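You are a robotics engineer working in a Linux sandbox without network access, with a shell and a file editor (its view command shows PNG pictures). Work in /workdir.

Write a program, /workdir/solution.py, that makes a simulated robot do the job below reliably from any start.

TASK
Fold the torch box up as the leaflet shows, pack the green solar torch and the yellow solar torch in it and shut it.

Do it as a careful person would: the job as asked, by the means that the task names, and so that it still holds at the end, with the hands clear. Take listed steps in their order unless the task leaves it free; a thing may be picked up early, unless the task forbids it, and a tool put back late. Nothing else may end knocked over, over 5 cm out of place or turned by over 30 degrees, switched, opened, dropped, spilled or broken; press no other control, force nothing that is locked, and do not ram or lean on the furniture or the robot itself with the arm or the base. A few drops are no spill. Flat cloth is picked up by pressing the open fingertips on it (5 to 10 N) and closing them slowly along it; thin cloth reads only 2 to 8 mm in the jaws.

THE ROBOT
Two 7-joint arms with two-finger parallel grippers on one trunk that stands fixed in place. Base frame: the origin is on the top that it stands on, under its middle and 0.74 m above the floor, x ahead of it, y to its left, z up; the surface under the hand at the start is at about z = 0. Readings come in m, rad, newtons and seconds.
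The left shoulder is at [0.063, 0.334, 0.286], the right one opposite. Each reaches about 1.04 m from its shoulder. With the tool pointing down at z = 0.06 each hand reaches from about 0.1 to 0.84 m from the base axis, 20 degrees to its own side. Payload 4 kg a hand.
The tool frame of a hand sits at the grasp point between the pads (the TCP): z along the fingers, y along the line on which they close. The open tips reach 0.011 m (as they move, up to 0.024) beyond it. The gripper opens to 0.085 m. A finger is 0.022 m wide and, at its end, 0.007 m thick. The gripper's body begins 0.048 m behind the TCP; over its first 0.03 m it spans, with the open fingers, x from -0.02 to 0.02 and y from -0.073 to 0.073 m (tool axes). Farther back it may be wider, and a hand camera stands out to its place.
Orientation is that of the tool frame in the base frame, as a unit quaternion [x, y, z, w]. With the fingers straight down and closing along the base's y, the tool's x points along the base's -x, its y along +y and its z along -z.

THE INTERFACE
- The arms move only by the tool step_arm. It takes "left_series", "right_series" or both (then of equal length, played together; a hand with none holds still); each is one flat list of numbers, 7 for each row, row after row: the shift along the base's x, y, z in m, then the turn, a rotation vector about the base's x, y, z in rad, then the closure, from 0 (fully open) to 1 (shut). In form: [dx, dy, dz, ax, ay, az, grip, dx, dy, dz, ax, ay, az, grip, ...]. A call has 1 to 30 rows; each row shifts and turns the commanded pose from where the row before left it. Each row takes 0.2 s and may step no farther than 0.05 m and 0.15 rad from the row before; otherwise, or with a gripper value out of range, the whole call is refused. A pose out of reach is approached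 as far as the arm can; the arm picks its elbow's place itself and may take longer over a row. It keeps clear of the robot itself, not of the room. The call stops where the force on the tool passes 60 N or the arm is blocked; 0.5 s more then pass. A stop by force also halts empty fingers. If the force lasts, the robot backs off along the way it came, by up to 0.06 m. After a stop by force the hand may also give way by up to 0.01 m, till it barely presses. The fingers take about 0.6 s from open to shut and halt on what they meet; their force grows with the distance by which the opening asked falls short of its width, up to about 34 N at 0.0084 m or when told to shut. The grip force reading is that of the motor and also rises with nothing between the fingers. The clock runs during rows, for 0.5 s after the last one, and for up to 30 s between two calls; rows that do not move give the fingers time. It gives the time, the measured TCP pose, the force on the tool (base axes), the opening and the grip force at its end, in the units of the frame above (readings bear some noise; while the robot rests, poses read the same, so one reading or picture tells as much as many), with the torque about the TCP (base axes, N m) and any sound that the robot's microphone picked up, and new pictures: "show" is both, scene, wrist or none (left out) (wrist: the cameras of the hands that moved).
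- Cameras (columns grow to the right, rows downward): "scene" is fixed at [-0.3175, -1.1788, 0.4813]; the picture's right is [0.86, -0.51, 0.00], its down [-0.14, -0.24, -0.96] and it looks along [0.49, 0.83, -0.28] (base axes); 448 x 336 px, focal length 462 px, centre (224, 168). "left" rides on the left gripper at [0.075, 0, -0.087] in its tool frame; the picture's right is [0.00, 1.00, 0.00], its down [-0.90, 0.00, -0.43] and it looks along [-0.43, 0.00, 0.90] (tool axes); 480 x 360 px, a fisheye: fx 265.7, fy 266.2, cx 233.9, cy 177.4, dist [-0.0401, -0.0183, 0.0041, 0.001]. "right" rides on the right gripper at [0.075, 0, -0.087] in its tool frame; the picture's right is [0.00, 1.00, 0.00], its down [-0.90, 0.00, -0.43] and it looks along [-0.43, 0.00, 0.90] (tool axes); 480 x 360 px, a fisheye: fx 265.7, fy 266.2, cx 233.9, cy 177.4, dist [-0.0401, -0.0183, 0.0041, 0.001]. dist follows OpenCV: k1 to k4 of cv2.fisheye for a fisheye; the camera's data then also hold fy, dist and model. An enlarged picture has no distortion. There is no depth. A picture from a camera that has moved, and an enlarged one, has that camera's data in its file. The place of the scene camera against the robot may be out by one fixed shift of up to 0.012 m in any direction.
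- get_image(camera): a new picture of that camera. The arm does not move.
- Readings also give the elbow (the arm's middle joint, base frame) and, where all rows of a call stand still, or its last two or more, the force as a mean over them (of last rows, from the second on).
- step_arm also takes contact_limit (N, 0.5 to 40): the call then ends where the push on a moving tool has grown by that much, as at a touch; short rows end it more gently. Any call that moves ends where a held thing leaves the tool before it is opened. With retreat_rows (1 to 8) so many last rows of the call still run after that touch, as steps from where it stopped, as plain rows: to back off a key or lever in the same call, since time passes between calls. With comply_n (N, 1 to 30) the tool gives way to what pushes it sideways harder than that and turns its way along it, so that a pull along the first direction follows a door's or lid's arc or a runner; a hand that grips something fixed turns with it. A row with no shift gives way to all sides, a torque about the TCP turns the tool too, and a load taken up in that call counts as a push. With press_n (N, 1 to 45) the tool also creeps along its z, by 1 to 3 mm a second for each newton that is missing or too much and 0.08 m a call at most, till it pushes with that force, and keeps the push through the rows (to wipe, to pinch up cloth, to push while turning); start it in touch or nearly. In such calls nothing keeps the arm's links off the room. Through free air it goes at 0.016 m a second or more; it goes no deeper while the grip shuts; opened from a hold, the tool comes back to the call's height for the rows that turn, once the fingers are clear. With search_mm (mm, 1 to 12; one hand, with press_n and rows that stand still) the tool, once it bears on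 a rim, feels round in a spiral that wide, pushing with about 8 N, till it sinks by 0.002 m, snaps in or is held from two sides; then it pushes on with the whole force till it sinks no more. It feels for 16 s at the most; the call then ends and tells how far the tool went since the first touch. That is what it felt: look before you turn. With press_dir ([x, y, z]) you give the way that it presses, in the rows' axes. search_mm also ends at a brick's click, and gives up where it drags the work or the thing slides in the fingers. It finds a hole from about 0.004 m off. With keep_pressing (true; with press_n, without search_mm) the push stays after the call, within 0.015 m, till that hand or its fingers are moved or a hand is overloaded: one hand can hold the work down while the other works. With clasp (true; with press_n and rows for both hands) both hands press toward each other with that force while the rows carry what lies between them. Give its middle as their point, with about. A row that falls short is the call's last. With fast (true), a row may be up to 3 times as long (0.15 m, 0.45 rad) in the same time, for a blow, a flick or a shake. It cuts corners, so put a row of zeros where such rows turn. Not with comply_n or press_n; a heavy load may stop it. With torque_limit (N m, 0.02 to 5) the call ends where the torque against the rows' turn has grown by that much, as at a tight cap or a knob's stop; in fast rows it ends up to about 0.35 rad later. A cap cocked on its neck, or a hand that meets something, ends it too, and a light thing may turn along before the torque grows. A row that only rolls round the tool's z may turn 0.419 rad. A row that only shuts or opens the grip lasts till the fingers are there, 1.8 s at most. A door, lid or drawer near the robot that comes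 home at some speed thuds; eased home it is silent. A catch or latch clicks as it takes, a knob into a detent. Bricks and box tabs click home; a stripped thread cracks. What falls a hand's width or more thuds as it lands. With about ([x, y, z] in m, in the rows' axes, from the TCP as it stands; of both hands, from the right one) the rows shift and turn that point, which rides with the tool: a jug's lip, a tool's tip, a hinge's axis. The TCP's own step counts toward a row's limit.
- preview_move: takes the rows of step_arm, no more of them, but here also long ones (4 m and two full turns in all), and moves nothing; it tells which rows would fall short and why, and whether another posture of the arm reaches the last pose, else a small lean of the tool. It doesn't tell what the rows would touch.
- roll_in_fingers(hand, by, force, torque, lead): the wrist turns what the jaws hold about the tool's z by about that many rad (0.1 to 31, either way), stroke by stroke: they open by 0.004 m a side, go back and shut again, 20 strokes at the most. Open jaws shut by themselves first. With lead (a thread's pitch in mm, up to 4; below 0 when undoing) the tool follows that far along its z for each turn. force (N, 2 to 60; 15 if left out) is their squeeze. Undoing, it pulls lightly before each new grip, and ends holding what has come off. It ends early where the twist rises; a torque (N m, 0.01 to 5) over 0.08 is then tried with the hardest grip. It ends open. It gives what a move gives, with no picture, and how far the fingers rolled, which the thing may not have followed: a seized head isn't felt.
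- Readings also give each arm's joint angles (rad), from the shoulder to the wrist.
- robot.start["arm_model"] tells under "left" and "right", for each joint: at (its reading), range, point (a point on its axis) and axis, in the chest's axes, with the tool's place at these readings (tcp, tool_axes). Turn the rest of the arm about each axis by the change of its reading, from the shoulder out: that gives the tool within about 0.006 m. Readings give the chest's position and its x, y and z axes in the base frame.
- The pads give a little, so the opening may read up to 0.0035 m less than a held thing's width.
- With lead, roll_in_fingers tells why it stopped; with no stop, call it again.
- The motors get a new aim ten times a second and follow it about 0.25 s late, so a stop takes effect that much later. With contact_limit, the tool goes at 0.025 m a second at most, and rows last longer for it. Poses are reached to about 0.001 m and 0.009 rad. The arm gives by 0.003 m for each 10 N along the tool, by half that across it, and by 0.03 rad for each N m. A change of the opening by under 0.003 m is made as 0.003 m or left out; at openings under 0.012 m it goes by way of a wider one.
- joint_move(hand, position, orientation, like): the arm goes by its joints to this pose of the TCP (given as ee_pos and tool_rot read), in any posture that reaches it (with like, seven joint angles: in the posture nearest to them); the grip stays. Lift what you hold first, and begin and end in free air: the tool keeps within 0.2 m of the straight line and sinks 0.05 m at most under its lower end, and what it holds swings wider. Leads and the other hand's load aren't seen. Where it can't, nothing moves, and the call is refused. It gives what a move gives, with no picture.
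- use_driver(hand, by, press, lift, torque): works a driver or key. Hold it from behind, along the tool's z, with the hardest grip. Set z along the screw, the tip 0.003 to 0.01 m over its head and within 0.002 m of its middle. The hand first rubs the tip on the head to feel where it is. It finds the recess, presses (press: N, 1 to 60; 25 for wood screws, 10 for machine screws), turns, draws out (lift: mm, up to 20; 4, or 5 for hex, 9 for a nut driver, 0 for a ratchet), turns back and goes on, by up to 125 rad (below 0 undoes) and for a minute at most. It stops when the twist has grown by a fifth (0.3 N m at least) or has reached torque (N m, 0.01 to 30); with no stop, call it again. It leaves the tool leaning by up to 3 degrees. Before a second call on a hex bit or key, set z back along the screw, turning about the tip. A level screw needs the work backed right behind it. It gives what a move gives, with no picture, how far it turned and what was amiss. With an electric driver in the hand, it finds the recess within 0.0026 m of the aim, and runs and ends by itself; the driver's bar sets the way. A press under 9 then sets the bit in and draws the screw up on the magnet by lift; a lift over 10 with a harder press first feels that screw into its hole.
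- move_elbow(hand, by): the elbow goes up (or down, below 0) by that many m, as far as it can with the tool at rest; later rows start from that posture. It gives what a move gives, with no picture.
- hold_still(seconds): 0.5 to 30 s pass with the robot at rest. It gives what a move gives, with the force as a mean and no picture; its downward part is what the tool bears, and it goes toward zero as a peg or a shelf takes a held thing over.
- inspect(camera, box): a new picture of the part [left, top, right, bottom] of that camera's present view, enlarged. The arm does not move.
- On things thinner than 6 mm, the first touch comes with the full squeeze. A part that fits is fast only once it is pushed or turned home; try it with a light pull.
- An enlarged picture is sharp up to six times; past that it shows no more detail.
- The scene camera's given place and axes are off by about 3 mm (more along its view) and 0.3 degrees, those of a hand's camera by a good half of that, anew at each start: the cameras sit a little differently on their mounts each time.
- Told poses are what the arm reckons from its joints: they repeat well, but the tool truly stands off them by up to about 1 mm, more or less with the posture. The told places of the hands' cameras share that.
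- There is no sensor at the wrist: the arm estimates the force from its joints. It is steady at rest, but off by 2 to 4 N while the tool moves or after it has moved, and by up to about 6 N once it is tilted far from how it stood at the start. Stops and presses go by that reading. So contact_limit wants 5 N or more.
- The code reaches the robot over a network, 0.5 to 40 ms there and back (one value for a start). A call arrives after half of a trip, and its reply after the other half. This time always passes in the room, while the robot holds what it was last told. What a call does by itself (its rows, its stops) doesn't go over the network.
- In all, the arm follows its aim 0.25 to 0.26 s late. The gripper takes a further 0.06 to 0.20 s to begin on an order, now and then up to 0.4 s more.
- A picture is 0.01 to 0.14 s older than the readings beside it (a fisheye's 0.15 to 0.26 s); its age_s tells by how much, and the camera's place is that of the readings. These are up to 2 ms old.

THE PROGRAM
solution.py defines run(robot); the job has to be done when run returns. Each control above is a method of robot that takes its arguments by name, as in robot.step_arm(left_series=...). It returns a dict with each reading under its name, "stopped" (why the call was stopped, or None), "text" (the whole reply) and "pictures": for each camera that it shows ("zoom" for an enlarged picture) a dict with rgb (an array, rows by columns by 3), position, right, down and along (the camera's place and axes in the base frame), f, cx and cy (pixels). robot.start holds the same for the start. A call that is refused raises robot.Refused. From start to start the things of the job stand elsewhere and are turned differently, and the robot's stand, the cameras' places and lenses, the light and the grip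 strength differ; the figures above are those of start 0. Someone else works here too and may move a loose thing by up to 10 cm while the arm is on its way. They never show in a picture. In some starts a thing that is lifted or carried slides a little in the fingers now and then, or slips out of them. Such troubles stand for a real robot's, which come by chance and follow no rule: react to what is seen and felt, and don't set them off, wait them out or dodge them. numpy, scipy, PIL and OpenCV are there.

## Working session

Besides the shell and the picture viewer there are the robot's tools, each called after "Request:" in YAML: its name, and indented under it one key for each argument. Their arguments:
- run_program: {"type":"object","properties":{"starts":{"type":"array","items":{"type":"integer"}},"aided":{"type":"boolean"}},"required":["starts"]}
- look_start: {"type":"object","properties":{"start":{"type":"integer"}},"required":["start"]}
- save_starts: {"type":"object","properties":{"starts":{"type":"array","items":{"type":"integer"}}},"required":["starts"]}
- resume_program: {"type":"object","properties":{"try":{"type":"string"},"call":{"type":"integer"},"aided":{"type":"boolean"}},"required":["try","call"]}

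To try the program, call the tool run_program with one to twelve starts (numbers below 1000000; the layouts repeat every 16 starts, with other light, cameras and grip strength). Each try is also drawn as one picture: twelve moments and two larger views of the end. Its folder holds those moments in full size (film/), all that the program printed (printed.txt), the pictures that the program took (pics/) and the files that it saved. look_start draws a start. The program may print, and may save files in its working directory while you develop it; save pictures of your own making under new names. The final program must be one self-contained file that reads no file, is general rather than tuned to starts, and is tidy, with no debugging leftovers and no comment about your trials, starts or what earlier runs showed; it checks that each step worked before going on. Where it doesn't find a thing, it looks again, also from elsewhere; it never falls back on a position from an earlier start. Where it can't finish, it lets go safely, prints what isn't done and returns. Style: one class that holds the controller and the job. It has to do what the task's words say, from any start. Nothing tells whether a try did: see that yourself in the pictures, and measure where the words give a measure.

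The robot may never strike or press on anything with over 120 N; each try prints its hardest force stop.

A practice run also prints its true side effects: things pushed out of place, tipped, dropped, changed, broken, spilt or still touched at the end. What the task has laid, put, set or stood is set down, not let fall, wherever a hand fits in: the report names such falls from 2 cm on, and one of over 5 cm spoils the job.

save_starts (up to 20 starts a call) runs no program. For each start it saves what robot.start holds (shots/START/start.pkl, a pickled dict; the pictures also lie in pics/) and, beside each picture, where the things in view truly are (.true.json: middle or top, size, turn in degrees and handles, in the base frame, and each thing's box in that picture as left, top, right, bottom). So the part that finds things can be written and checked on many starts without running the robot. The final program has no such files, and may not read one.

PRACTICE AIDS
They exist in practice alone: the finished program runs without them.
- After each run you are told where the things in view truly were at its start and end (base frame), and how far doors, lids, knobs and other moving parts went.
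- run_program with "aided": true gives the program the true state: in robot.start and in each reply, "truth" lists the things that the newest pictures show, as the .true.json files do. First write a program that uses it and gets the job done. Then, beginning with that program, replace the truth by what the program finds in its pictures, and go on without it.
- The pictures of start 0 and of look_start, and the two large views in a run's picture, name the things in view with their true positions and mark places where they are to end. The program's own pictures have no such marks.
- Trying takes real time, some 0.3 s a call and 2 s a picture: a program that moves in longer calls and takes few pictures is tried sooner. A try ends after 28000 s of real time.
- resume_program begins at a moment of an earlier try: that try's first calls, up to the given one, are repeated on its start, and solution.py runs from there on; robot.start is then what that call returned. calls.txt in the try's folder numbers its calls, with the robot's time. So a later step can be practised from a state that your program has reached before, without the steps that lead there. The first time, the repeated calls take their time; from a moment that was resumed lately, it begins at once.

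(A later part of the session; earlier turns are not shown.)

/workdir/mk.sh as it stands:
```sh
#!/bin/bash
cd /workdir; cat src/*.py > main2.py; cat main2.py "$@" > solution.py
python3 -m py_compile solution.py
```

```bash
cd /workdir && sed -n 1,330p src/e_steps.py
```

```text
    # ------------------------------------------------------------------ handling the card

    def approach(self, hand, key, grip):
        """Bring a hand to hover over a key while the other one is at home."""
        self.go_home(other(hand))
        self.travel(hand, key[0] + HOVER * UP, key[1], grip)
        self.check_box(hand)

    def pin(self, plan, wanted=0.008):
        """Hold the card down with the shut fingertips of the hand that does not fold; its lag tells how hard."""
        hand = other(plan.hand)
        self.approach(hand, plan.pin, 1.0)
        self.lower(hand, (plan.pin[0] + 0.006 * UP, None))
        lag = -0.005
        for _ in range(4):
            self.shift(hand, (lag - wanted) * UP, step=0.004)
            lag = self.pose(hand)[0][2] - self.aim[hand][0][2]
            if lag > wanted - 0.0014:
                return
        raise Trouble("the card is not pinned")

    def unpin(self, plan):
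        self.shift(other(plan.hand), 0.025 * UP, step=0.012)

    def pinch(self, hand, key):
        self.approach(hand, key, 0.55)
        self.nip(hand, key)

    def nip(self, hand, key):
        self.lower(hand, key[:2])
        self.take_hold(hand, "card", 0.75, 0.9, 1.0)

    def drag(self, plan):
        """Take a side between the fingers and slide the box to a new place."""
        hand, (keys, pose) = plan.hand, plan.stroke
        self.pinch(hand, keys[0])
        self.outcomes = [pose]
        self.move(hand, [(p + 0.001 * UP, axes) for p, axes, _ in keys] + [keys[-1][:2]], step=0.015, swing=0.05)
        self.box, self.outcomes = {**self.box, **pose}, [{}]
        self.release(hand, 0.65)
        self.shift(hand, 0.05 * UP, step=0.02)
        self.see_box()

    @staticmethod
    def leading(point, inward, camera):
        """The key that puts the leading edge of the shut fingertips at the point."""
        axes = downward(camera)
        return point - axes @ [np.sign(camera @ inward) * PAD_HALF, 0, TIP], axes, 1.0

    def prying_stroke(self, hinge, outward, length, camera, angle=38):
        """Push on the edge of a flat panel, carry it a little way up by friction and let it go.

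        None if the finger would catch the table's edge instead."""
        def key(degrees, radius):
            return self.leading(hinge + radius * raised(outward, degrees) - depth * UP, -outward, camera)

        margin = self.support(hinge + length * outward)
        if -0.012 < margin < 0.018:
            return None
        depth = 0.0015 if margin > 0 else 0.003
        return ([key(0, length + 0.008)], [key(a, length - 0.003) for a in np.linspace(0, angle, 9)],
                [key(angle, length + 0.012), key(0.7 * angle, length + 0.012), key(14, length + 0.012)])

    def pry_up(self, hand, approach, lift, release):
        """Play a prying stroke, fitted to where the edge stops the finger. Returns the edge's offset."""
        inward = unit(lift[0][0] - approach[-1][0])
        self.travel(hand, approach[0][0] + 0.01 * UP, *approach[0][1:])
        self.move(hand, approach, step=0.006)
        reached = -np.inf
        for extra in np.arange(-0.003, 0.0085, 0.0016):
            self.move(hand, [(lift[0][0] + extra * inward, None)], step=0.003)
            before, reached = reached, (self.pose(hand)[0] - lift[0][0]) @ inward
            if extra - reached > (0.0028 if reached - before < 0.0008 else 0.006):
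                break
        else:
            raise Trouble("the finger does not feel the edge of the card")
        offset = (reached + 0.003) * inward
        self.move(hand, shifted(lift, offset + 0.0003 * self.attempt * inward), step=0.008)
        self.wait(3)
        self.move(hand, shifted(release, offset), step=0.015)
        return offset

    def get_under(self, plan, pry, keys, lifted):
        """Pin the card and bring the finger to the first key, prying the panel up unless it is lifted already."""
        if not lifted:
            return shifted(keys, self.pry_up(plan.hand, *pry))
        self.travel(plan.hand, keys[0][0] + 0.01 * UP, *keys[0][1:])
        return keys

    def folding_stroke(self, hinge, outward, length, angle, camera):
        """Come under the lifted edge, walk the panel upright, then fold it over by its back."""
        points = [hinge + (length + 0.01) * outward + 0.003 * UP]
        for a in [*np.arange(16, 90, 7.0), *np.arange(90, angle, 10.0), angle]:
            back = hinge + CARD / 2 * raised(outward, a - 90)
            points.append(back + length * raised(outward, a) - 0.001 * outward - (0.015 + back[2]) * UP if a < 90
                          else back + (length - 0.016) * raised(outward, a) + CARD / 2 * UP)
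        return [self.leading(point, -outward, camera) for point in points]

    def fold_over(self, panel, hinges, way, length, angle, spots, favourite, outcome):
        """Crease a panel that lies on the table so far that it springs back to where it is wanted.

        hinges are (cost, u, v) on its crease; way is the direction in u and v in which it lies."""
        def strokes():
            outward, found = way[0] * self.across + way[1] * self.along, []
            for (cost, u, v), facing in itertools.product(hinges, (1, -1)):
                pry = self.prying_stroke(self.at(u, v), outward, length, facing * outward)
                fold = self.folding_stroke(self.at(u, v), outward, length, angle, facing * outward)
                found += [(cost, sum(pry, []) + fold, (pry, fold, outward))] if pry else []
            return found

        plan = self.prepare(strokes, lambda: self.pins(spots), [{panel: a} for a in np.linspace(0, angle, 13)], favourite)
        hand, (pry, fold, outward) = plan.hand, plan.stroke
        self.pin(plan)
        self.outcomes = [outcome] + [{panel: a} for a in (1, 20, 35, 50, 65, 78, 104)]
        fold = self.get_under(plan, pry, fold, self.angle(panel) > 18)
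        self.move(hand, fold, step=0.01)
        self.wait(7)
        back = fold[:-int(angle / 20) - 2:-1]
        self.move(hand, back + [(back[-1][0] + 0.015 * outward, None)], step=0.015)
        self.shift(hand, 0.04 * UP)
        self.unpin(plan)
        self.see_box(0.04 + 0.75 * hinges[0][2])

    # ------------------------------------------------------------------ the leaflet's steps

    def raise_side(self, side):
        name = SIDES[side]
        hinges = [(0.02 * abs(v), side * SIDE_U, v) for v in (0, -0.035, 0.035, -0.068, 0.068)]
        spots = [(0.02 * abs(v) + 0.02 * abs(u), -side * u, v) for u in (0.0, 0.025, 0.05, -0.015) for v in (0, -0.06, 0.06)]
        self.fold_over(f"{name} side", hinges, (side, 0), WALL, 163 if self.angle(f"{name} side") > 70 else 160, spots,
                       TRAY_STATION, {f"{name} side": 92, f"{name} front ear": -30, f"{name} back ear": -30})

    def fold_ear(self, side, end):
        """Take an ear between the fingers and turn it about its crease into the box."""
        def strokes():
            hinge = self.side_point(side, end * EAR_V, 0.046 + TIP)
            ways = [np.cos(a) * end * self.along - np.sin(a) * side * self.across
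                    for a in np.radians(np.linspace(self.angle(ear), 153, 21))]
            options = [[(hinge + 0.042 * way, downward(facing * way), 0.55 if way is ways[0] else 1.0) for way in ways]
                       for facing in (1, -1)]
            return [(0.0, keys, keys) for keys in options]

        ear = f"{SIDES[side]} {ENDS[end]} ear"
        _, hand, keys, _, _ = self.prepare(strokes, None, [{ear: a} for a in range(0, 150, 30)], TRAY_STATION)
        self.pinch(hand, keys[0])
        self.outcomes = [{ear: a} for a in (87, -30, -10, 10)]
        self.move(hand, keys[1:])
        self.wait(7)
        self.move(hand, keys[:12:-1])
        self.release(hand, 0.75)
        self.shift(hand, 0.04 * UP, step=0.02)
        self.see_box()

    def front_point(self, u, root, roll, reach):
        """A point on the outer face of the inner wall, for given angles of the front wall and of the roll."""
        def way(degrees):
            return raised(-self.along, degrees)

        return (self.at(u, -END_V, CARD / 2) + WALL * way(root) + 0.005 * way(root + roll / 2)
                + reach * way(root + roll) + CARD / 2 * way(root + roll - 90))

    def front_stroke(self, u, first, second, sway):
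        """Lift the far edge of the inner wall, push the front wall upright, then roll the wall over."""
        def swayed(axes, part=1.0):
            return turn(np.cross(UP, self.far * self.across), sway * part) @ axes

        def nose(point, lean=0.0, under=0.0):
            axes = swayed(downward(first * self.along, lean, -self.along), (lean / 30) ** 2)
            return point - axes @ [first * PAD_HALF, 0, TIP - under], axes, 1.0

        def fork(point, lean, opening, offset):
            axes = swayed(downward(second * self.across, lean, -self.along))
            ahead = np.sign(axes[:, 1] @ self.along) * axes[:, 1]
            return point - offset * ahead - tip_reach(opening) * axes[:, 2], axes, 1 - opening / OPENING

        pry = self.prying_stroke(self.at(u, -END_V), -self.along, FRONT, first * self.along, 52)
        lift = [nose(self.at(u, -END_V - FRONT - 0.01, 0.005))]
        lift += [nose(self.front_point(u, root, roll, 0.063), lean, under) for root, roll, lean, under in
                 ((12, 2, 5, 0.023), (17, 6, 18, 0.022), (22, 10, 30, 0.023), (28, 14, 30, 0.026), (35, 16, 30, 0.028))]
        lift += [nose(self.front_point(u, root, 18, 0.037), 30) for root in (45, 55, 65, 75, 85, 90)]
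        roll = [fork(self.front_point(u, 90, roll, 0.037), 30, opening, opening / 2 + PAD_THICK)
                for roll, opening in ((30, 0), (35, 0.02), (45, 0.045), (58, 0.045), (70, 0.045))]
        roll += [fork(self.at(u, -END_V - CARD / 2, z), lean, opening, -opening / 2) for z, lean, opening in
                 ((0.054, 30, 0.045), (0.052, 15, 0.045), (0.046, 0, 0.045), (0.032, 0, 0.04),
                  (0.024, 0, 0.032), (0.02, 0, 0.026), (0.021, 0, 0.02), (0.023, 0, 0.012))]
        if self.angle("inner wall") > 40:
            return [], [], [fork(self.at(u, -END_V - out, z), 30, 0.07, -0.035) for out, z in ((0.06, 0.04), (0.002, 0.05))] + roll[5:]
        return pry, lift, roll

    def lock_tabs(self, hand):
        """Close the fingers lightly on the double wall, easing it up, then push it down till its tabs click."""
        for inward, opening in ((0.0025, 0.003), (0.0, 0.003), (0.0, 0.0), (0.0, 0.0)):
            if self.width(hand) > 0.009:
                self.move(hand, [(self.aim[hand][0] + 0.002 * UP - inward * self.along, None, 1 - opening / OPENING)], rest=2)
        for opening in (0.003,) * 6 + (0.0015,) * 2:
            if not self.clicks and self.width(hand) < 0.009:
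                self.move(hand, [(self.aim[hand][0] - 0.003 * UP, None, 1 - opening / OPENING)], step=0.002, rest=1)
        self.set_grip(hand, 0.7)

    def roll_front_wall(self):
        def strokes():
            found = []
            for u, first, second, sway in itertools.product((0, 0.02, -0.02), (1, -1), (1, -1), (0, 12)):
                pry, lift, roll = self.front_stroke(u, first, second, sway)
                if pry is not None:
                    found.append((0.05 * abs(u) + 0.0004 * sway, sum(pry, []) + lift + roll, (pry, lift, roll)))
            return found

        def state(root, roll):
            return {"front wall": root, "wall top": roll / 2, "inner wall": roll / 2}

        spots = [(0.02 * v, u, v) for u in (0, -0.03, 0.03) for v in (0.02, 0.04, 0.055)]
        states = [state(a, 0) for a in range(15, 90, 15)] + [state(90, a) for a in range(30, 181, 15)]
        plan = self.prepare(strokes, lambda: self.pins(spots), states, TRAY_STATION)
        hand, (pry, lift, roll) = plan.hand, plan.stroke
        self.pin(plan)
        self.outcomes = [state(90, 180)] + [state(*pair) for pair in itertools.product((1, 15, 30, 45, 55), (0, 30, 60, 90, 110))]
        self.clicks = 0
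        keys = self.get_under(plan, pry, lift + roll, self.angle("front wall") > 12)
        if lift:
            self.move(hand, keys[:len(lift)], step=0.008, swing=0.07)
            self.wait(3)
        self.move(hand, keys[len(lift):], step=0.012, swing=0.1, rest=1)
        self.lock_tabs(hand)
        self.shift(hand, 0.075 * UP, step=0.02)
        self.unpin(plan)
        self.see_box()

    def fold_flap(self):
        hinges = [(0.02 * abs(u), u, FLAP_V) for u in (0, -0.035, 0.035, -0.07, 0.07)]
        spots = [(0.0, u, v) for u in (0, -0.04, 0.04, -0.08, 0.08) for v in (0.17, 0.19)]
        self.fold_over("flap", hinges, (0, 1), FLAP, 100, spots, LID_STATION, {"flap": 57})

    def fold_wing(self, side):
        wing = f"{SIDES[side]} wing"
        hinges = [(0.0, side * WING_U, v) for v in (0.228, 0.245, 0.262)]
        spots = [(0.0, -side * u, v) for u in (0, 0.03, 0.06) for v in (0.17, 0.21, 0.25)]
        self.fold_over(wing, hinges, (side, 0), WING, 160 if self.angle(wing) > 70 else 157, spots, LID_STATION, {wing: 92})

    def lid_point(self, u, angles, reach):
        """A point on the outer face of the last panel, for angles of the back wall, the lid and the flap."""
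        lengths = (WALL, LID)[:len(angles) - 1] + (reach,)
        return (self.at(u, END_V, CARD / 2) + CARD / 2 * raised(self.along, sum(angles) - 90)
                + sum(length * raised(self.along, a) for length, a in zip(lengths, np.cumsum(angles))))

    def lid_stroke(self, u, facing, sway, slope):
        """Come under the end of the lid and stand the back wall up with it; bend the lid over; tuck the flap in; press.

        A lid that has been bent before is pushed at its crease instead, so that its wings still clear the ears."""
        def key(angles, reach, lean=0.0, under=0.0, edge=1.0):
            axes = (turn(np.cross(UP, self.far * self.across), sway * max(lean, 0) / 30)
                    @ downward(facing * self.along, lean, self.along))
            return self.lid_point(u, angles, reach) - axes @ [-facing * edge * PAD_HALF, 0, TIP - under], axes, 1.0

        low = [angles for angles in ((2, 9), (8, 12), (13, 14), (19, 14), (26, 14), (33, 14))
               if sum(angles) > self.angle("back wall") + self.angle("lid") - 12 or angles[0] > 15]
        upright = [key(low[0], LID + 0.045, slope, 0.014)]
        upright += [key(angles, LID, slope, min(0.013 + 0.0005 * angles[0], 0.022)) for angles in low]
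        upright += [key((back, 14), LID, 30, 0.022) for back in (40, 46)]
        upright += [key(angles, reach, lean) for angles, reach, lean in
                    (((54, 14), 0.135, 30), ((62, 14), 0.13, 30), ((66, 15), 0.1, 30), ((70, 16), 0.07, 30),
                     ((80, 18), 0.07, 27), ((90, 20), 0.07, 18))]
        over = [key((90, 32), 0.07, 8)]
        if self.angle("lid") > 20:
            backs = np.linspace(self.angle("back wall") - 14, 90, 8)
            upright = [key((back, self.angle("lid")), 0.012, min(130 - 1.3 * back, 30)) for back in backs]
            upright, over = shifted(upright[:1], 0.02 * self.along) + upright, [key((90, 36), 0.04, 8)]
        over += [key((90, lid), reach) for lid, reach in ((42, 0.075), (52, 0.09), (60, 0.11), (62, 0.13), (62, LID))]
        tuck = [key((90, 62), LID, edge=-1.0)]
        tuck += [key((89, 62, 66), depth, edge=-1.0) for depth in (0.012, 0.024, 0.036)]
        tuck += [key(angles, 0.036, lean, edge=-1.0) for angles, lean in
                 (((88, 63, 76), 0), ((87, 64, 86), -5), ((86, 65, 96), -10), ((86, 66, 105), -15),
                  ((86, 71, 104), -15), ((86, 76, 102), -15), ((86, 76, 85), -15))]
        tuck += [key((86, 70), LID + 0.02, -10, edge=-1.0), key((86, 66), LID, edge=0.0)]
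        return upright, over, tuck, [key((87, lid), LID - 0.018) for lid in (68, 76, 82, 88, 93.5)]

    def lid_strokes(self, slopes):
        for u, facing, sway, slope in itertools.product((0, 0.04, -0.04, 0.07), (1, -1), (0, 15), slopes):
            yield 0.05 * abs(u) + 0.0003 * sway - 0.0002 * (slope - 30), facing, self.lid_stroke(self.far * u, facing, sway, slope)

    def tilting_stroke(self, side, facing, lean):
        """Take a standing wing between the fingers and tilt the lid up by it, about the crease of the back wall."""
        tool = downward(np.array([0, facing, 0]), lean, np.array([0, 1, 0]))
        u = WING_U + 0.047 * np.cos(np.radians(self.angle(f"{SIDES[side]} wing")))
        point = [side * u, 0.243, WING - 0.024] - TIP * tool[:, 2]
        frames = [card_frames({**self.box, "back wall": a})["lid"] for a in np.linspace(self.angle("back wall"), 50, 9)]
        return [(origin + axes @ point, axes @ tool, 1.0 if i else 0.55) for i, (axes, origin) in enumerate(frames)]

    def raise_back_wall(self):
        def strokes():
            tilts = [(0.0002 * (lean - 25), facing, self.tilting_stroke(side, facing, lean) if flat else [])
                     for side, facing, lean in itertools.product(SIDES, (1, -1), (25, 35))]
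            return [(cost + extra, tilt + upright, (tilt, upright))
                    for cost, facing, (upright, *_) in self.lid_strokes([30]) for extra, alike, tilt in tilts if alike == facing]

        flat = self.angle("back wall") + self.angle("lid") < 14
        spots = [(0.0, u, v) for u in (0, -0.04, 0.04) for v in (-0.005, -0.02, -0.035, -0.05)]
        states = [{"back wall": a, "lid": 14} for a in range(0, 91, 15)] + [{"back wall": 90, "lid": 22}]
        plan = self.prepare(strokes, lambda: self.pins(spots), states, LID_STATION)
        hand, (tilt, upright) = plan.hand, plan.stroke
        self.pin(plan, 0.005)
        self.outcomes = [{"back wall": back, "lid": lid} for back, lid in ((35, 7), (0, 0), (18, 1), (50, 10))]
        if tilt:
            self.travel(hand, tilt[0][0] + HOVER * UP, *tilt[0][1:])
            self.nip(hand, tilt[0])
            self.move(hand, tilt[1:], step=0.015)
            self.wait(5)
            self.move(hand, tilt[:2:-1], step=0.015)
            self.release(hand, 0.7)
            self.shift(hand, 0.05 * UP, step=0.02)
            self.box["back wall"] = 20
        self.travel(hand, *upright[0])
        self.move(hand, upright, step=0.015, swing=0.1)
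        self.wait(7)
        self.move(hand, upright[:-12:-1], step=0.025)
        self.shift(hand, 0.05 * self.along)
        self.unpin(plan)
        self.see_box()

    def shut_lid(self):
        """One hand brings the lid over and tucks the flap in; the other keeps the box from sliding away from it."""
        def strokes():
            return [(cost, sum(parts, []), parts) for cost, _, parts in self.lid_strokes([30, 18])]

        states = [{"back wall": a, "lid": 14} for a in (50, 70)] + [{"back wall": 90, "lid": a} for a in (20, 45, 70)]
        plan = self.prepare(strokes, self.backstops, states, LID_STATION, joins=0.5)
        hand, (upright, over, tuck, press) = plan.hand, plan.stroke
        self.approach(hand, upright[0], 1.0)
        self.lower(hand, upright[0])
        self.outcomes = [{"back wall": back, "lid": lid, "flap": flap} for back, lid, flap in
```

```bash
cd /workdir && sed -n 330,520p src/e_steps.py; cat dev/w.py; cat dev/x.py; cat lg.sh; cat res.sh
```

```text
        self.outcomes = [{"back wall": back, "lid": lid, "flap": flap} for back, lid, flap in
                         ((88, 92, 88), (88, 80, 80), (85, 65, 60), (60, 55, 60), (45, 45, 60), (39, 33, 60), (35, 8, 57))]
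        self.move(hand, upright + over, step=0.012, swing=0.1)
        self.box.update({"back wall": 90, "lid": 62})
        self.travel(other(hand), plan.pin[0] + 0.015 * self.along, *plan.pin[1:])
        self.move(other(hand), [plan.pin], step=0.005)
        if self.move(hand, tuck + press, step=0.008, swing=0.1, contact_limit=16):
            raise Trouble("the flap does not go in")
        self.wait(7)
        self.shift(hand, 0.03 * UP, step=0.005)
        self.shift(other(hand), 0.02 * self.along + 0.01 * UP, step=0.01)
        self.wait(5)
        self.see_box()

    # ------------------------------------------------------------------ the torches

    @staticmethod
    def grasp(torch, facing, lean):
        spin = turn(UP, torch["yaw"])
        return place(torch) + spin @ TORCH_GRIP, downward(facing * spin[:, 0], lean, spin[:, 0])

    def plan_carry(self, torch, places, leans):
        """The best way to take a torch by its body to one of the places (cost, torch)."""
        around = self.things()
        around = cKDTree(around[(around[:, 2] > 0.012) & (cKDTree(torch_points(torch)).query(around)[0] > 1e-6)])
        strokes = []
        for facing, lean in itertools.product((1, -1), leans):
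            start = *self.grasp(torch, facing, lean), 0.3
            if clearance(self.shape(HANDS[0], [start])[0][0, ARM_BALLS:], around) > -0.008:
                strokes += [(cost + 0.0003 * abs(lean), [start, (*self.grasp(goal, facing, lean), 0.4)], (facing, lean, goal))
                            for cost, goal in places]
        return self.share(sorted(strokes, key=lambda stroke: stroke[0]), chained=False)

    def carry(self, torch, plan, floor):
        hand, (facing, lean, goal) = plan.hand, plan.stroke
        position, axes = self.grasp(torch, facing, lean)
        self.go_home(other(hand))
        self.travel(hand, position + HOVER * UP, axes, 0.15)
        views = [self.view(hand)]
        seen = settle(views, "torch", torch_faces, [torch], 0.008, 0.0005)
        share, pixels = agreement(views, "torch", torch_faces(seen))
        if share < 0.85 or pixels < 1500 or np.linalg.norm(place(seen) - place(torch)) > 0.025:
            raise Trouble("the torch is not where it was")
        torch.update(seen)
        position, axes = self.grasp(torch, facing, lean)
        self.lower(hand, (position + 0.05 * UP, axes, 0.25), (position, None))
        load = (torch_points(torch)[::3] - position) @ axes
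        self.take_hold(hand, (position, axes, load), 0.35, 0.5, 1.0)
        if not 0.028 < self.width(hand) < 0.05:
            raise Trouble("the torch is not between the fingers")
        torch["held"] = True
        self.shift(hand, 0.02 * UP, step=0.01)
        position, axes = self.grasp(goal, facing, lean)
        self.set_down(hand, position + floor * UP, axes, load)
        torch.update(goal, held=False)

    def set_down(self, hand, position, axes, load):
        self.travel(hand, position + 0.09 * UP, axes, load=load)
        if self.width(hand) < 0.025:
            raise Trouble("the torch has slipped out")
        self.move(hand, [(position, None)], contact_limit=8)
        if self.pose(hand)[0][2] > position[2] + 0.02:
            raise Trouble("the torch does not go down")
        self.release(hand, 0.38)
        self.shift(hand, HOVER * UP, step=0.02)

    def park(self, torch, keep_clear=np.zeros((0, 4))):
        """Lay a torch aside, clear of the given balls and, if it can be, of where the box is yet to go."""
        rolled = {"front wall": 90, "wall top": 90, "inner wall": 90}
        stations = [{}, self.station(TRAY_STATION), {**self.station(LID_STATION), **rolled}]
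        cards = [covering(card_faces({**self.box, **station}), 3) for station in stations[::2 if self.angle("inner wall") == 90 else 1]]
        corridor = cKDTree(np.vstack([a + part * (b - a) for a, b in zip(cards, cards[1:]) for part in np.linspace(0, 1, 5)]))
        grid = np.array(list(itertools.product(np.arange(-0.2, 0.6, 0.02), np.arange(-0.8, 0.81, 0.02), range(0, 180, 45))))
        half = 0.06 * np.array([heading(yaw) for yaw in grid[:, 2]])
        middles = grid * [1, 1, 0] + 0.025 * UP
        bodies = balls(middles - half, middles + half, 0.03, 4)
        second = [torch_points(t) for t in self.torches if t is not torch]
        free = ((self.support(bodies).min(1) > 0.04) & (gap(bodies, self.fixtures()) > 0.02)
                & (clearance(bodies, cKDTree(np.vstack([*second, self.leaflet.data * [1, 1, 0]]))) > 0.04)
                & (clearance(bodies, cKDTree(np.vstack([cards[0], keep_clear[keep_clear[:, 3] == 0, :3]]))) > 0.025)
                & (gap(bodies, np.vstack([keep_clear[keep_clear[:, 3] > 0], self.post])) > 0.02))
        reach = np.min([np.linalg.norm(middles - shoulder * [1, 1, 0], axis=1) for shoulder in self.shoulder.values()], axis=0)
        costs = (0.3 * np.maximum(0.08 - clearance(bodies, corridor), 0) + 0.2 * np.maximum(0.08 - self.support(bodies).min(1), 0)
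                 + 0.3 * np.maximum(0.28 - reach, 0) + 0.1 * np.maximum(0.15 - grid[:, 0], 0)
                 + 0.015 * np.linalg.norm(middles - place(torch), axis=1))
        places = [(costs[i], {"x": grid[i, 0], "y": grid[i, 1], "yaw": grid[i, 2] + flip})
                  for i in np.flatnonzero(free)[np.argsort(costs[free])][:240:2] for flip in (0, 180)]
        plan = self.plan_carry(torch, places, (0, 15, -15, 30, -30))
        if plan is None:
            raise Trouble("there is no place to lay a torch aside")
        self.carry(torch, plan, 0.0)
        self.see_box()

    def pack(self):
        """Lay the next torch in the box, across it; the second one goes head to tail with the first."""
        torch, v, turns = self.torches[0], -0.019, (0, 180)
        for first_v, first_turn in self.packed:
            v, turns = 0.044 if first_v < 0.012 else -0.019, [180 * (abs(first_turn) < 90)]
        places = [(0.0, {"x": self.at(0, v)[0], "y": self.at(0, v)[1], "yaw": self.box["yaw"] + spin}) for spin in turns]
        plan = self.plan_carry(torch, places, (0, 15, -15))
        if plan is None:
            self.park(torch)
            return self.pack()
        self.carry(torch, plan, CARD)
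        views = self.see_box()
        torch.update(settle(views, "torch", torch_faces, [torch], 0.004, 0.001))
        if agreement(views, "torch", torch_faces(torch))[0] < 0.75:
            raise Trouble("the torch does not lie in the box")
        self.packed.append((v, wrap(torch["yaw"] - self.box["yaw"])))
        self.torches.pop(0)

    # ------------------------------------------------------------------ the job

    def let_go(self):
        """Put back what is carried, open the fingers that hold something and take both hands away."""
        for hand in HANDS:
            self.aim[hand] = self.pose(hand)
            with contextlib.suppress(Trouble):
                if isinstance(self.holding[hand], tuple) and self.width(hand) > 0.025:
                    self.set_down(hand, *self.holding[hand])
            with contextlib.suppress(Trouble):
                if self.holding[hand] or self.width(hand) > 0.002:
                    self.holding[hand] = None
                    self.release(hand, max(1 - (self.width(hand) + 0.016) / OPENING, 0))
                if self.pose(hand)[0][2] < 0.15:
                    self.shift(hand, 0.04 * UP, step=0.01)
        for torch in self.torches:
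            torch["held"] = False
        for hand in HANDS:
            try:
                self.go_home(hand)
            except Trouble:
                self.unwind(hand)

    def insist(self, what, finished, step):
        """Do a step till it is seen to be finished; after trouble, let go and look at everything anew."""
        self.wary, troubled = True, False
        for self.attempt in range(6):
            try:
                if troubled:
                    self.let_go()
                    self.see_box()
                    if self.torches:
                        self.see_torches()
                    troubled = False
                if not finished():
                    step()
                if finished():
                    return
            except Trouble as trouble:
                print(f"While trying to {what}: {trouble}.")
                troubled = True
        raise Trouble(f"the robot could not {what}")

    def steps(self):
        """The job in its order: what a step is for, how to tell that it is finished, and the step."""
        def stands(panel, least):
            return lambda: self.angle(panel) >= least

        sides = self.far, -self.far
        for side in sides:
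            yield f"raise the {SIDES[side]} side", stands(f"{SIDES[side]} side", 87), functools.partial(self.raise_side, side)
        for end, side in itertools.product((1, -1), sides):
            ear = f"{SIDES[side]} {ENDS[end]} ear"
            yield f"fold the {ear} in", stands(ear, 45), functools.partial(self.fold_ear, side, end)
        yield "roll the front wall into its slots", lambda: self.angle("inner wall") == 90 and self.clicks, self.roll_front_wall
        yield "crease the flap", stands("flap", 48), self.fold_flap
        for side in sides:
            yield f"crease the {SIDES[side]} wing", stands(f"{SIDES[side]} wing", 86), functools.partial(self.fold_wing, side)
        yield "raise the back wall", lambda: self.angle("back wall") + self.angle("lid") > 30, self.raise_back_wall
        yield "pack the first torch", lambda: len(self.packed) > 0, self.pack
        yield "pack the second torch", lambda: len(self.packed) > 1, self.pack
        yield "shut the lid", lambda: self.angle("back wall") + self.angle("lid") > 172, self.shut_lid

    def work(self):
        try:
            for hand in sorted(HANDS, key=lambda h: -self.pose(h)[0][1] * self.shoulder[h][1]):
                self.unwind(hand)
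            self.survey()
            for step in self.steps():
                self.insist(*step)
            print("The box is folded, packed and shut.")
        except Trouble as trouble:
            print(f"Not done: {trouble}, and the steps after that are left.")
        with contextlib.suppress(Trouble):
            self.let_go()


def run(robot):
    TorchPacker(robot).work()

# ---------------------------------------------------------------- dev wrapper
import pickle, time, base64, traceback
np.set_printoptions(precision=3, suppress=True, linewidth=200)
STATE = None
def log(*a):
    with open('log.txt', 'a') as f: print(*a, file=f)
def short(n): return ''.join(w[0] for w in n.split()) if ' ' in n else n
class Dev(TorchPacker):
    n = 0; maxf = 0
    def call(self, name, **a):
        try: r = super().call(name, **a)
        finally: self.n += 1
        if r.get('truth'):
            self.fresh = {t['name'].replace('torch box ', '').replace('lid ', ''): t for t in r['truth']}
        if name == 'step_arm':
            f = max(np.linalg.norm(self.force(h)) for h in HANDS); self.maxf = max(self.maxf, f)
            if r['stopped']: log('   [%d] stop:' % self.n, r['stopped'][:110])
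        for l in r['text'].split('\n'):
            if l.startswith('heard'): log('   [%d]' % self.n, l)
        return r
    def compare(self):
        T = getattr(self, 'fresh', {}); out = []
        if 'torch box' in T:
            b = T['torch box']; out.append('err(%.1f,%.1f,%.1f) tilt %s' % (1000 * (self.box['x'] - b['centre'][0]), 1000 * (self.box['y'] - b['centre'][1]), wrap(self.box['yaw'] - b['yaw']), b.get('tilt')))
        last = getattr(self, 'last', {}); self.last = dict(last)
        for p in panels():
            pair = (round(self.angle(p)), round(T[p]['now']) if p in T and 'now' in T[p] else None); o = last.get(p, (0, 0))
            if abs(pair[0] - o[0]) > 1 or (pair[1] is not None and abs(pair[1] - (o[1] or 0)) > 1): out.append('%s=%s/%s' % (short(p), *pair)); self.last[p] = pair
        return '(%.3f,%.3f,%.1f) ' % (self.box['x'], self.box['y'], self.box['yaw']) + ' '.join(out)
    def see_box(self, *a):
        v = super().see_box(*a); log('  #%d see%d' % (self.n, len(v)), self.compare(), "ag %.3f st %.3f F%.0f" % (agreement(v, "card", card_faces(self.box))[0], strays(v, card_faces(self.box)) / agreement(v, "card", card_faces(self.box))[1], self.maxf)); self.maxf = 0; return v
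    def survey(self):
        super().survey(); log('#%d survey' % self.n, self.compare(), 'table', np.array(list(self.table.values())), 'torches', [np.array(list(t.values())) for t in self.torches], 'leaflet', self.leaflet.data[[0, 43]][:, :2].ravel() if self.leaflet.n else None)
    def see_torches(self):
        super().see_torches(); log('  #%d torches' % self.n, [np.array([t['x'], t['y'], t['yaw']]) for t in self.torches], self.packed)
    def pin(self, plan, *a):
        super().pin(plan, *a); h = other(plan.hand); self.pinnote = 'pin %.0fN lean %.0f' % (self.force(h)[2], np.degrees(np.arccos(-plan.pin[1][2, 2])))
        if self.force(h)[2] < 11: log('   [%d]' % self.n, self.pinnote)
    def prepare(self, *a, **k):
        p = super().prepare(*a, **k); self.note = '%s%.0f' % (p.hand[0], p.room * 1000); return p
    def take_hold(self, hand, what, *g):
        super().take_hold(hand, what, *g)
        if isinstance(what, tuple):
            T = getattr(self, 'fresh', {}); t = min((t for k, t in T.items() if 'solar torch' in k), key=lambda t: np.linalg.norm(t['centre'] - what[0]), default=None)
            log('  #%d grasp %s w=%.1f' % (self.n, hand, 1000 * self.width(hand)), what[0], t and 'local err %s' % ((what[0] - t['centre']) @ turn(UP, t['yaw'] + 90) * 1000 - [-14, 0, 5]).round(1))
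    def insist(self, what, finished, step):
        if finished(): return
        state = {k: v for k, v in self.__dict__.items() if k not in ('robot', 'reading', 'fresh')}
        pickle.dump(state, open('state_%d.pkl' % self.n, 'wb')); n0 = self.n; self.note = ''
        try: super().insist(what, finished, step)
        finally: log('%d-%d %s: %s tries %d t=%.0f' % (n0, self.n, what, self.note, self.attempt + 1, self.reading['time']))
        if what == globals().get('STOP'): raise Trouble('stop')
_print = print
def print(*a, **k):
    if 'file' not in k: log('!!', *a)
    _print(*a, **k)
def run(robot):
    if STATE:
        j = Dev.__new__(Dev); j.__dict__.update(pickle.loads(base64.b64decode(STATE))); j.robot, j.reading = robot, robot.start
        j.unwind = j.survey = lambda *a: None
        insist = j.insist
        def first(*a):
            j.__dict__.pop('unwind', 0); j.__dict__.pop('survey', 0); j.__dict__.pop('insist', 0); insist(*a)
        j.insist = first
    else: j = Dev(robot)
    try: j.work()
    except Exception: log(traceback.format_exc()); raise
def _pry(self, hand, approach, lift, release):
    move = self.move; inward = unit(lift[0][0] - approach[-1][0]); notes = []
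    def m(h, keys, **k):
        r = move(h, keys, **k)
        if k.get('step') in (0.003, 0.008):
            d = (self.aim[h][0] - self.pose(h)[0]) * 1000; notes.append('%.1f' % (d @ inward) + ('/%.1f' % d[2] if not notes else ''))
        return r
    self.move = m
    try: return TorchPacker.pry_up(self, hand, approach, lift, release)
    finally: del self.move; log('   [%d] pry' % self.n, ' '.join(notes))
Dev.pry_up = _pry
def _straighten(self, hand, *a):
    q = self.reading[hand + '_joint angles']; TorchPacker.straighten(self, hand, *a)
    if abs(q[2]) > 1.2 and self.n > 10: log('   [%d] untwist' % self.n, hand, q[:3], '->', self.reading[hand + '_joint angles'][:3], a[0])
Dev.straighten = _straighten
def _raise_elbow(self, hand):
    q = self.reading[hand + '_joint angles']; TorchPacker.raise_elbow(self, hand); r = self.reading[hand + '_joint angles']
    if abs(r[2]) > 1.2: log('   [%d] twisted' % self.n, hand, q[:3], '->', r[:3], self.aim[hand][0])
Dev.raise_elbow = _raise_elbow
def resume(robot, n0):
    j = Dev.__new__(Dev); j.__dict__.update(pickle.loads(base64.b64decode(STATE))); j.robot, j.reading = robot, robot.start
    j.n = n0; j.aim = {h: j.pose(h) for h in HANDS}; j.grip = {h: 1.0 if j.width(h) < 0.003 else 1 - j.width(h) / OPENING for h in HANDS}
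    j.attempt = 0
    return j
def st(j, tag, names, hand, cams=('scene',)):
    F, w, g, p = j.force(hand).round(0), 1000 * j.width(hand), j.reading[hand + '_grasp_force'], j.pose(hand)[0]
    T = {}
    for c in cams: j.call('get_image', camera=c); T.update(getattr(j, 'fresh', {}))
    _print('#%d' % j.n, tag, [T[n].get('now') if n in T else None for n in names], 'loc', ((p - place(j.box)) @ turn(UP, j.box['yaw']) * 1000).round(1), 'F', F, 'w %.1f g %.1f' % (w, g), 'clicks', j.clicks)
    return T
def true_box(j, cam='scene'):
    j.call('get_image', camera=cam); b = j.fresh['torch box']
    j.box.update(x=b['centre'][0], y=b['centre'][1], yaw=b['yaw'])
    for p in panels():
        if p in j.fresh and 'now' in j.fresh[p]: j.box[p] = j.fresh[p]['now']
def trace(j, names, every=2, cams=('scene',), limit=0.02, least=4):
    move = j.move
    def traced(hand, keys, step=0.04, **k):
        if len(keys) < least or step > limit: return move(hand, keys, step=step, **k)
        for i in range(0, len(keys), every):
            r = move(hand, keys[i:i + every], step=step, **k); T = st(j, 'k%d' % (i + every - 1), names, hand, cams)
            b = T.get('torch box')
            if b:
                d = ((np.array(b['centre']) - place(j.box)) @ turn(UP, j.box['yaw']) * 1000).round()
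                if np.linalg.norm(d[:2]) > 2.5 or b.get('tilt'): _print('       box', d, round(wrap(b['yaw'] - j.box['yaw'])), b.get('tilt'))
            if r: return r
        return False
    j.move = traced
#!/bin/bash
# lg.sh PREFIX: condensed logs (steps that needed retries, troubles, stops, the end)
for d in /workdir/runs/$1*; do echo "== $(basename $d)"; python3 - $d/log.txt <<'PY'
import sys,re
L=open(sys.argv[1]).read().split('\n'); buf=[]; short=[]
for l in L:
    m=re.match(r'(\d+)-(\d+) (.*): (\S*) ?tries (\d+) t=(\d+)',l)
    if l.startswith('#') and 'survey' in l: print(l[:200]); continue
    if not m: buf.append(l); continue
    F=max([int(x) for b in buf for x in re.findall(r' F(\d+)',b)]+[0])
    err=max([max(abs(float(x)) for x in e) for b in buf for e in re.findall(r'err\((\S+?),(\S+?),(\S+?)\)',b)]+[0])
    odd=int(m[5])>1 or F>32 or err>4 or any('!!' in b or 'thud' in b or 'passed' in b or 'see2' in b or 'see3' in b for b in buf) or 'shut' in m[3]
    if odd:
        if short: print('  ok:',' '.join(short)); short=[]
        for b in buf: print(b[:170])
        print(l)
    else: short.append('%s:%s/F%d'%(m[1],m[4],F))
    buf=[]
if short: print('  ok:',' '.join(short))
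for b in buf:
    if b: print(b[:170])
PY
done
#!/bin/bash
# res.sh RUN CALL [extra.py]: build a solution that resumes from the saved state
python3 -c "
import base64;print('STATE = %r'%base64.b64encode(open('/workdir/runs/$1/state_$2.pkl','rb').read()).decode())" > /tmp/state.py
/workdir/mk.sh dev/w.py /tmp/state.py "${@:3}"
```

```bash
cd /workdir && ./mk.sh dev/w.py && echo ok
```

```text
ok
```

Request:
run_program:
  starts: [101,114,131,142]

```text
start 101: the program ran to its end; ended at 1299 s after 602 calls; force stops 0; side effects: none; picture: runs/065_start101/film.png
truly, at the start (base frame, m): torch box middle [0.208, -0.145, 0.001], turned 168.0 degrees; green solar torch middle [0.121, -0.576, 0.024], turned 119.0 degrees; torch box inside top [0.208, -0.147, 0.002], turned 168.0 degrees; yellow solar torch middle [0.183, 0.189, 0.024], turned 119.0 degrees; torch box left front ear middle [0.364, -0.068, 0.001], turned to -0.0 degrees (shut 90.0, open 0.0); torch box inner wall middle [0.248, 0.036, 0.001], turned to -0.0 degrees (shut 90.0, open 0.0); torch box wall top middle [0.24, 0.002, 0.001], turned to -0.0 degrees (shut 90.0, open 0.0); solar lid middle [0.117, -0.9, 0.005], turned 90.0 degrees; torch box front wall middle [0.233, -0.033, 0.001], turned to -0.0 degrees (shut 90.0, open 0.0); mirror cone middle [-0.013, -0.9, 0.009], turned 90.0 degrees; torch box left side middle [0.341, -0.175, 0.001], turned to -0.0 degrees (shut 90.0, open 0.0); lantern globe middle [-0.013, -1.02, 0.03], turned 90.0 degrees; torch box right front ear middle [0.098, -0.01, 0.001], turned to -0.0 degrees (shut 90.0, open 0.0); torch box left back ear middle [0.318, -0.281, 0.001], turned to 0.0 degrees (shut 90.0, open 0.0); torch box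 back wall middle [0.183, -0.258, 0.001], turned to -0.0 degrees (shut 90.0, open 0.0); torch box right side middle [0.074, -0.116, 0.001], turned to -0.0 degrees (shut 90.0, open 0.0)
truly, at the end (base frame, m): solar lid middle [0.117, -0.9, 0.005], turned 90.0 degrees; torch box wall top middle [0.245, 0.23, 0.067], turned to 85.5 degrees (shut 90.0, open 0.0); torch box front wall middle [0.245, 0.232, 0.034], turned to 89.6 degrees (shut 90.0, open 0.0); torch box inner wall middle [0.245, 0.227, 0.035], turned to 93.8 degrees (shut 90.0, open 0.0)
truly, parts that move: torch box left front ear turns from 90 (shut) to 0 (open) degrees: -0 at the start, -60.7 to 149 on the way, 89.6 at the end; torch box inner wall turns from 90 (shut) to 0 (open) degrees: -0 at the start, -1.6 to 107.7 on the way, 93.8 at the end; torch box wall top turns from 90 (shut) to 0 (open) degrees: -0 at the start, -0 to 100.6 on the way, 85.5 at the end; torch box front wall turns from 90 (shut) to 0 (open) degrees: -0 at the start, -0 to 90.4 on the way, 89.6 at the end; torch box left side turns from 90 (shut) to 0 (open) degrees: -0 at the start, -0 to 158.4 on the way, 89.3 at the end; torch box right front ear turns from 90 (shut) to 0 (open) degrees: -0 at the start, -64.2 to 150.6 on the way, 89.6 at the end; torch box left back ear turns from 90 (shut) to 0 (open) degrees: 0 at the start, -60.7 to 148.6 on the way, 89.6 at the end; torch box back wall turns from 90 (shut) to 0 (open) degrees: -0 at the start, -0.7 to 90.4 on the way, 89.7 at the end
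The box is folded, packed and shut.

start 114: the program ran to its end; ended at 1315 s after 610 calls; force stops 0; side effects: none; picture: runs/065_start114/film.png
truly, at the start (base frame, m): torch box middle [0.216, -0.157, 0.001], turned -179.0 degrees; green solar torch middle [0.159, -0.535, 0.024], turned 75.0 degrees; torch box inside top [0.216, -0.158, 0.002], turned -179.0 degrees; yellow solar torch middle [0.179, 0.191, 0.024], turned 73.0 degrees; torch box left front ear middle [0.351, -0.046, 0.001], turned to -0.0 degrees (shut 90.0, open 0.0); torch box left side middle [0.352, -0.155, 0.001], turned to -0.0 degrees (shut 90.0, open 0.0); torch box wall top middle [0.214, -0.007, 0.001], turned to -0.0 degrees (shut 90.0, open 0.0); torch box front wall middle [0.214, -0.042, 0.001], turned to -0.0 degrees (shut 90.0, open 0.0); torch box inner wall middle [0.213, 0.028, 0.001], turned to -0.0 degrees (shut 90.0, open 0.0); solar lid middle [0.117, -0.9, 0.005], turned 90.0 degrees; mirror cone middle [-0.013, -0.9, 0.009], turned 90.0 degrees; lantern globe middle [-0.013, -1.02, 0.03], turned 90.0 degrees; torch box left back ear middle [0.354, -0.264, 0.001], turned to 0.0 degrees (shut 90.0, open 0.0); torch box right front ear middle [0.078, -0.05, 0.001], turned to -0.0 degrees (shut 90.0, open 0.0); torch box back wall middle [0.217, -0.272, 0.001], turned to -0.0 degrees (shut 90.0, open 0.0); torch box right side middle [0.079, -0.159, 0.001], turned to -0.0 degrees (shut 90.0, open 0.0)
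truly, at the end (base frame, m): solar lid middle [0.117, -0.9, 0.005], turned 90.0 degrees; torch box wall top middle [0.245, 0.228, 0.067], turned to 82.3 degrees (shut 90.0, open 0.0); torch box front wall middle [0.245, 0.23, 0.034], turned to 89.6 degrees (shut 90.0, open 0.0); torch box inner wall middle [0.245, 0.225, 0.035], turned to 97.1 degrees (shut 90.0, open 0.0)
truly, parts that move: torch box left front ear turns from 90 (shut) to 0 (open) degrees: -0 at the start, -56.6 to 150.5 on the way, 89.6 at the end; torch box left side turns from 90 (shut) to 0 (open) degrees: -0 at the start, -0 to 157.3 on the way, 89.5 at the end; torch box wall top turns from 90 (shut) to 0 (open) degrees: -0 at the start, -0.6 to 101 on the way, 82.3 at the end; torch box front wall turns from 90 (shut) to 0 (open) degrees: -0 at the start, -0 to 90.4 on the way, 89.6 at the end; torch box inner wall turns from 90 (shut) to 0 (open) degrees: -0 at the start, -1.6 to 107.5 on the way, 97.1 at the end; torch box left back ear turns from 90 (shut) to 0 (open) degrees: 0 at the start, -56.6 to 149.6 on the way, 89.5 at the end; torch box right front ear turns from 90 (shut) to 0 (open) degrees: -0 at the start, -61.3 to 151.2 on the way, 89.6 at the end; torch box back wall turns from 90 (shut) to 0 (open) degrees: -0 at the start, -0.7 to 90.4 on the way, 88.2 at the end
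The box is folded, packed and shut.

start 131: the program ran to its end; ended at 1438 s after 662 calls; force stops 0; side effects: none; picture: runs/065_start131/film.png
truly, at the start (base frame, m): torch box middle [0.167, -0.128, 0.001], turned 5.0 degrees; green solar torch middle [0.233, 0.312, 0.024], turned -80.0 degrees; torch box inside top [0.167, -0.127, 0.002], turned 5.0 degrees; yellow solar torch middle [0.245, -0.356, 0.024], turned -75.0 degrees; box leaflet middle [0.494, -0.157, 0.133], turned -97.0 degrees; torch box right back ear middle [0.295, -0.008, 0.001], turned to 0.0 degrees (shut 90.0, open 0.0); torch box right side middle [0.304, -0.117, 0.001], turned to -0.0 degrees (shut 90.0, open 0.0); torch box right front ear middle [0.312, -0.226, 0.001], turned to -0.0 degrees (shut 90.0, open 0.0); torch box right lid wing middle [0.275, 0.112, 0.001], turned to 0.0 degrees (shut 90.0, open 0.0)
truly, at the end (base frame, m): torch box middle [0.245, -0.145, 0.001], turned 1.0 degrees; green solar torch middle [0.246, -0.163, 0.026], turned -90.0 degrees; torch box inside top [0.245, -0.144, 0.002], turned 1.0 degrees; yellow solar torch middle [0.242, -0.103, 0.026], turned 91.0 degrees; solar lid middle [0.183, 0.7, 0.005], turned -90.0 degrees; lantern globe middle [0.313, 0.82, 0.03], turned -90.0 degrees; lantern foot middle [0.263, 0.96, 0.02], turned -90.0 degrees; torch box wall top middle [0.246, -0.226, 0.067], turned to 87.1 degrees (shut 90.0, open 0.0); torch box front wall middle [0.246, -0.228, 0.034], turned to 89.6 degrees (shut 90.0, open 0.0); torch box inner wall middle [0.246, -0.223, 0.035], turned to 92.3 degrees (shut 90.0, open 0.0); torch box lid flap middle [0.246, -0.219, 0.035], turned to 87.7 degrees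 (shut 90.0, open 0.0)
truly, parts that move: torch box right back ear turns from 90 (shut) to 0 (open) degrees: 0 at the start, -58.7 to 150 on the way, 89.6 at the end; torch box right side turns from 90 (shut) to 0 (open) degrees: -0 at the start, -0 to 157.9 on the way, 89.7 at the end; torch box right front ear turns from 90 (shut) to 0 (open) degrees: -0 at the start, -58.7 to 149.9 on the way, 89.6 at the end; torch box right lid wing turns from 90 (shut) to 0 (open) degrees: 0 at the start, 0 to 156.7 on the way, 89.9 at the end; torch box inner wall turns from 90 (shut) to 0 (open) degrees: -0 at the start, -0.2 to 105.6 on the way, 92.3 at the end; torch box back wall turns from 90 (shut) to 0 (open) degrees: -0 at the start, -0.8 to 90.4 on the way, 88.6 at the end; torch box lid turns from 90 (shut) to 0 (open) degrees: 0 at the start, -1.6 to 92.4 on the way, 92.4 at the end; torch box wall top turns from 90 (shut) to 0 (open) degrees: -0 at the start, -0 to 100.7 on the way, 87.1 at the end
While trying to raise the right side: the finger does not feel the edge of the card.
While trying to crease the right wing: the right hand was short of its aim.
The box is folded, packed and shut.

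start 142: the program ran to its end; ended at 1442 s after 681 calls; force stops 0; side effects: none; picture: runs/065_start142/film.png
truly, at the start (base frame, m): torch box middle [0.096, -0.156, 0.001], turned 0.0 degrees; green solar torch middle [0.235, 0.359, 0.024], turned -76.0 degrees; torch box inside top [0.096, -0.155, 0.002], turned 0.0 degrees; yellow solar torch middle [0.267, -0.432, 0.024], turned -123.0 degrees; box leaflet middle [0.475, -0.033, 0.133], turned -98.0 degrees; torch box right back ear middle [0.233, -0.048, 0.001], turned to 0.0 degrees (shut 90.0, open 0.0); torch box right side middle [0.233, -0.157, 0.001], turned to -0.0 degrees (shut 90.0, open 0.0); torch box right lid wing middle [0.223, 0.074, 0.001], turned to 0.0 degrees (shut 90.0, open 0.0); torch box right front ear middle [0.232, -0.266, 0.001], turned to -0.0 degrees (shut 90.0, open 0.0)
truly, at the end (base frame, m): torch box middle [0.232, -0.149, 0.001], turned 0.0 degrees; green solar torch middle [0.239, -0.17, 0.026], turned -89.0 degrees; torch box inside top [0.232, -0.148, 0.002], turned 0.0 degrees; yellow solar torch middle [0.226, -0.108, 0.026], turned 92.0 degrees; mirror cone middle [0.313, 0.7, 0.009], turned -90.0 degrees; solar lid middle [0.183, 0.7, 0.005], turned -90.0 degrees; lantern globe middle [0.313, 0.82, 0.03], turned -90.0 degrees; lantern foot middle [0.263, 0.96, 0.02], turned -90.0 degrees; torch box wall top middle [0.232, -0.229, 0.067], turned to 87.5 degrees (shut 90.0, open 0.0); torch box front wall middle [0.232, -0.231, 0.034], turned to 89.6 degrees (shut 90.0, open 0.0); torch box inner wall middle [0.232, -0.226, 0.035], turned to 91.8 degrees (shut 90.0, open 0.0); torch box lid flap middle [0.232, -0.223, 0.036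], turned to 87.5 degrees (shut 90.0, open 0.0)
truly, parts that move: torch box right back ear turns from 90 (shut) to 0 (open) degrees: 0 at the start, -61.3 to 151.3 on the way, 89.5 at the end; torch box right side turns from 90 (shut) to 0 (open) degrees: -0 at the start, -0 to 158.6 on the way, 89.9 at the end; torch box right lid wing turns from 90 (shut) to 0 (open) degrees: 0 at the start, 0 to 157.7 on the way, 89.8 at the end; torch box right front ear turns from 90 (shut) to 0 (open) degrees: -0 at the start, -61.4 to 148.1 on the way, 89.6 at the end; torch box inner wall turns from 90 (shut) to 0 (open) degrees: -0 at the start, -0.1 to 106.2 on the way, 91.8 at the end; torch box wall top turns from 90 (shut) to 0 (open) degrees: -0 at the start, -0 to 101 on the way, 87.5 at the end; torch box lid flap turns from 90 (shut) to 0 (open) degrees: -0 at the start, -0 to 99.3 on the way, 87.5 at the end; torch box lid turns from 90 (shut) to 0 (open) degrees: 0 at the start, -1.5 to 92.5 on the way, 92.5 at the end
The box is folded, packed and shut.
```

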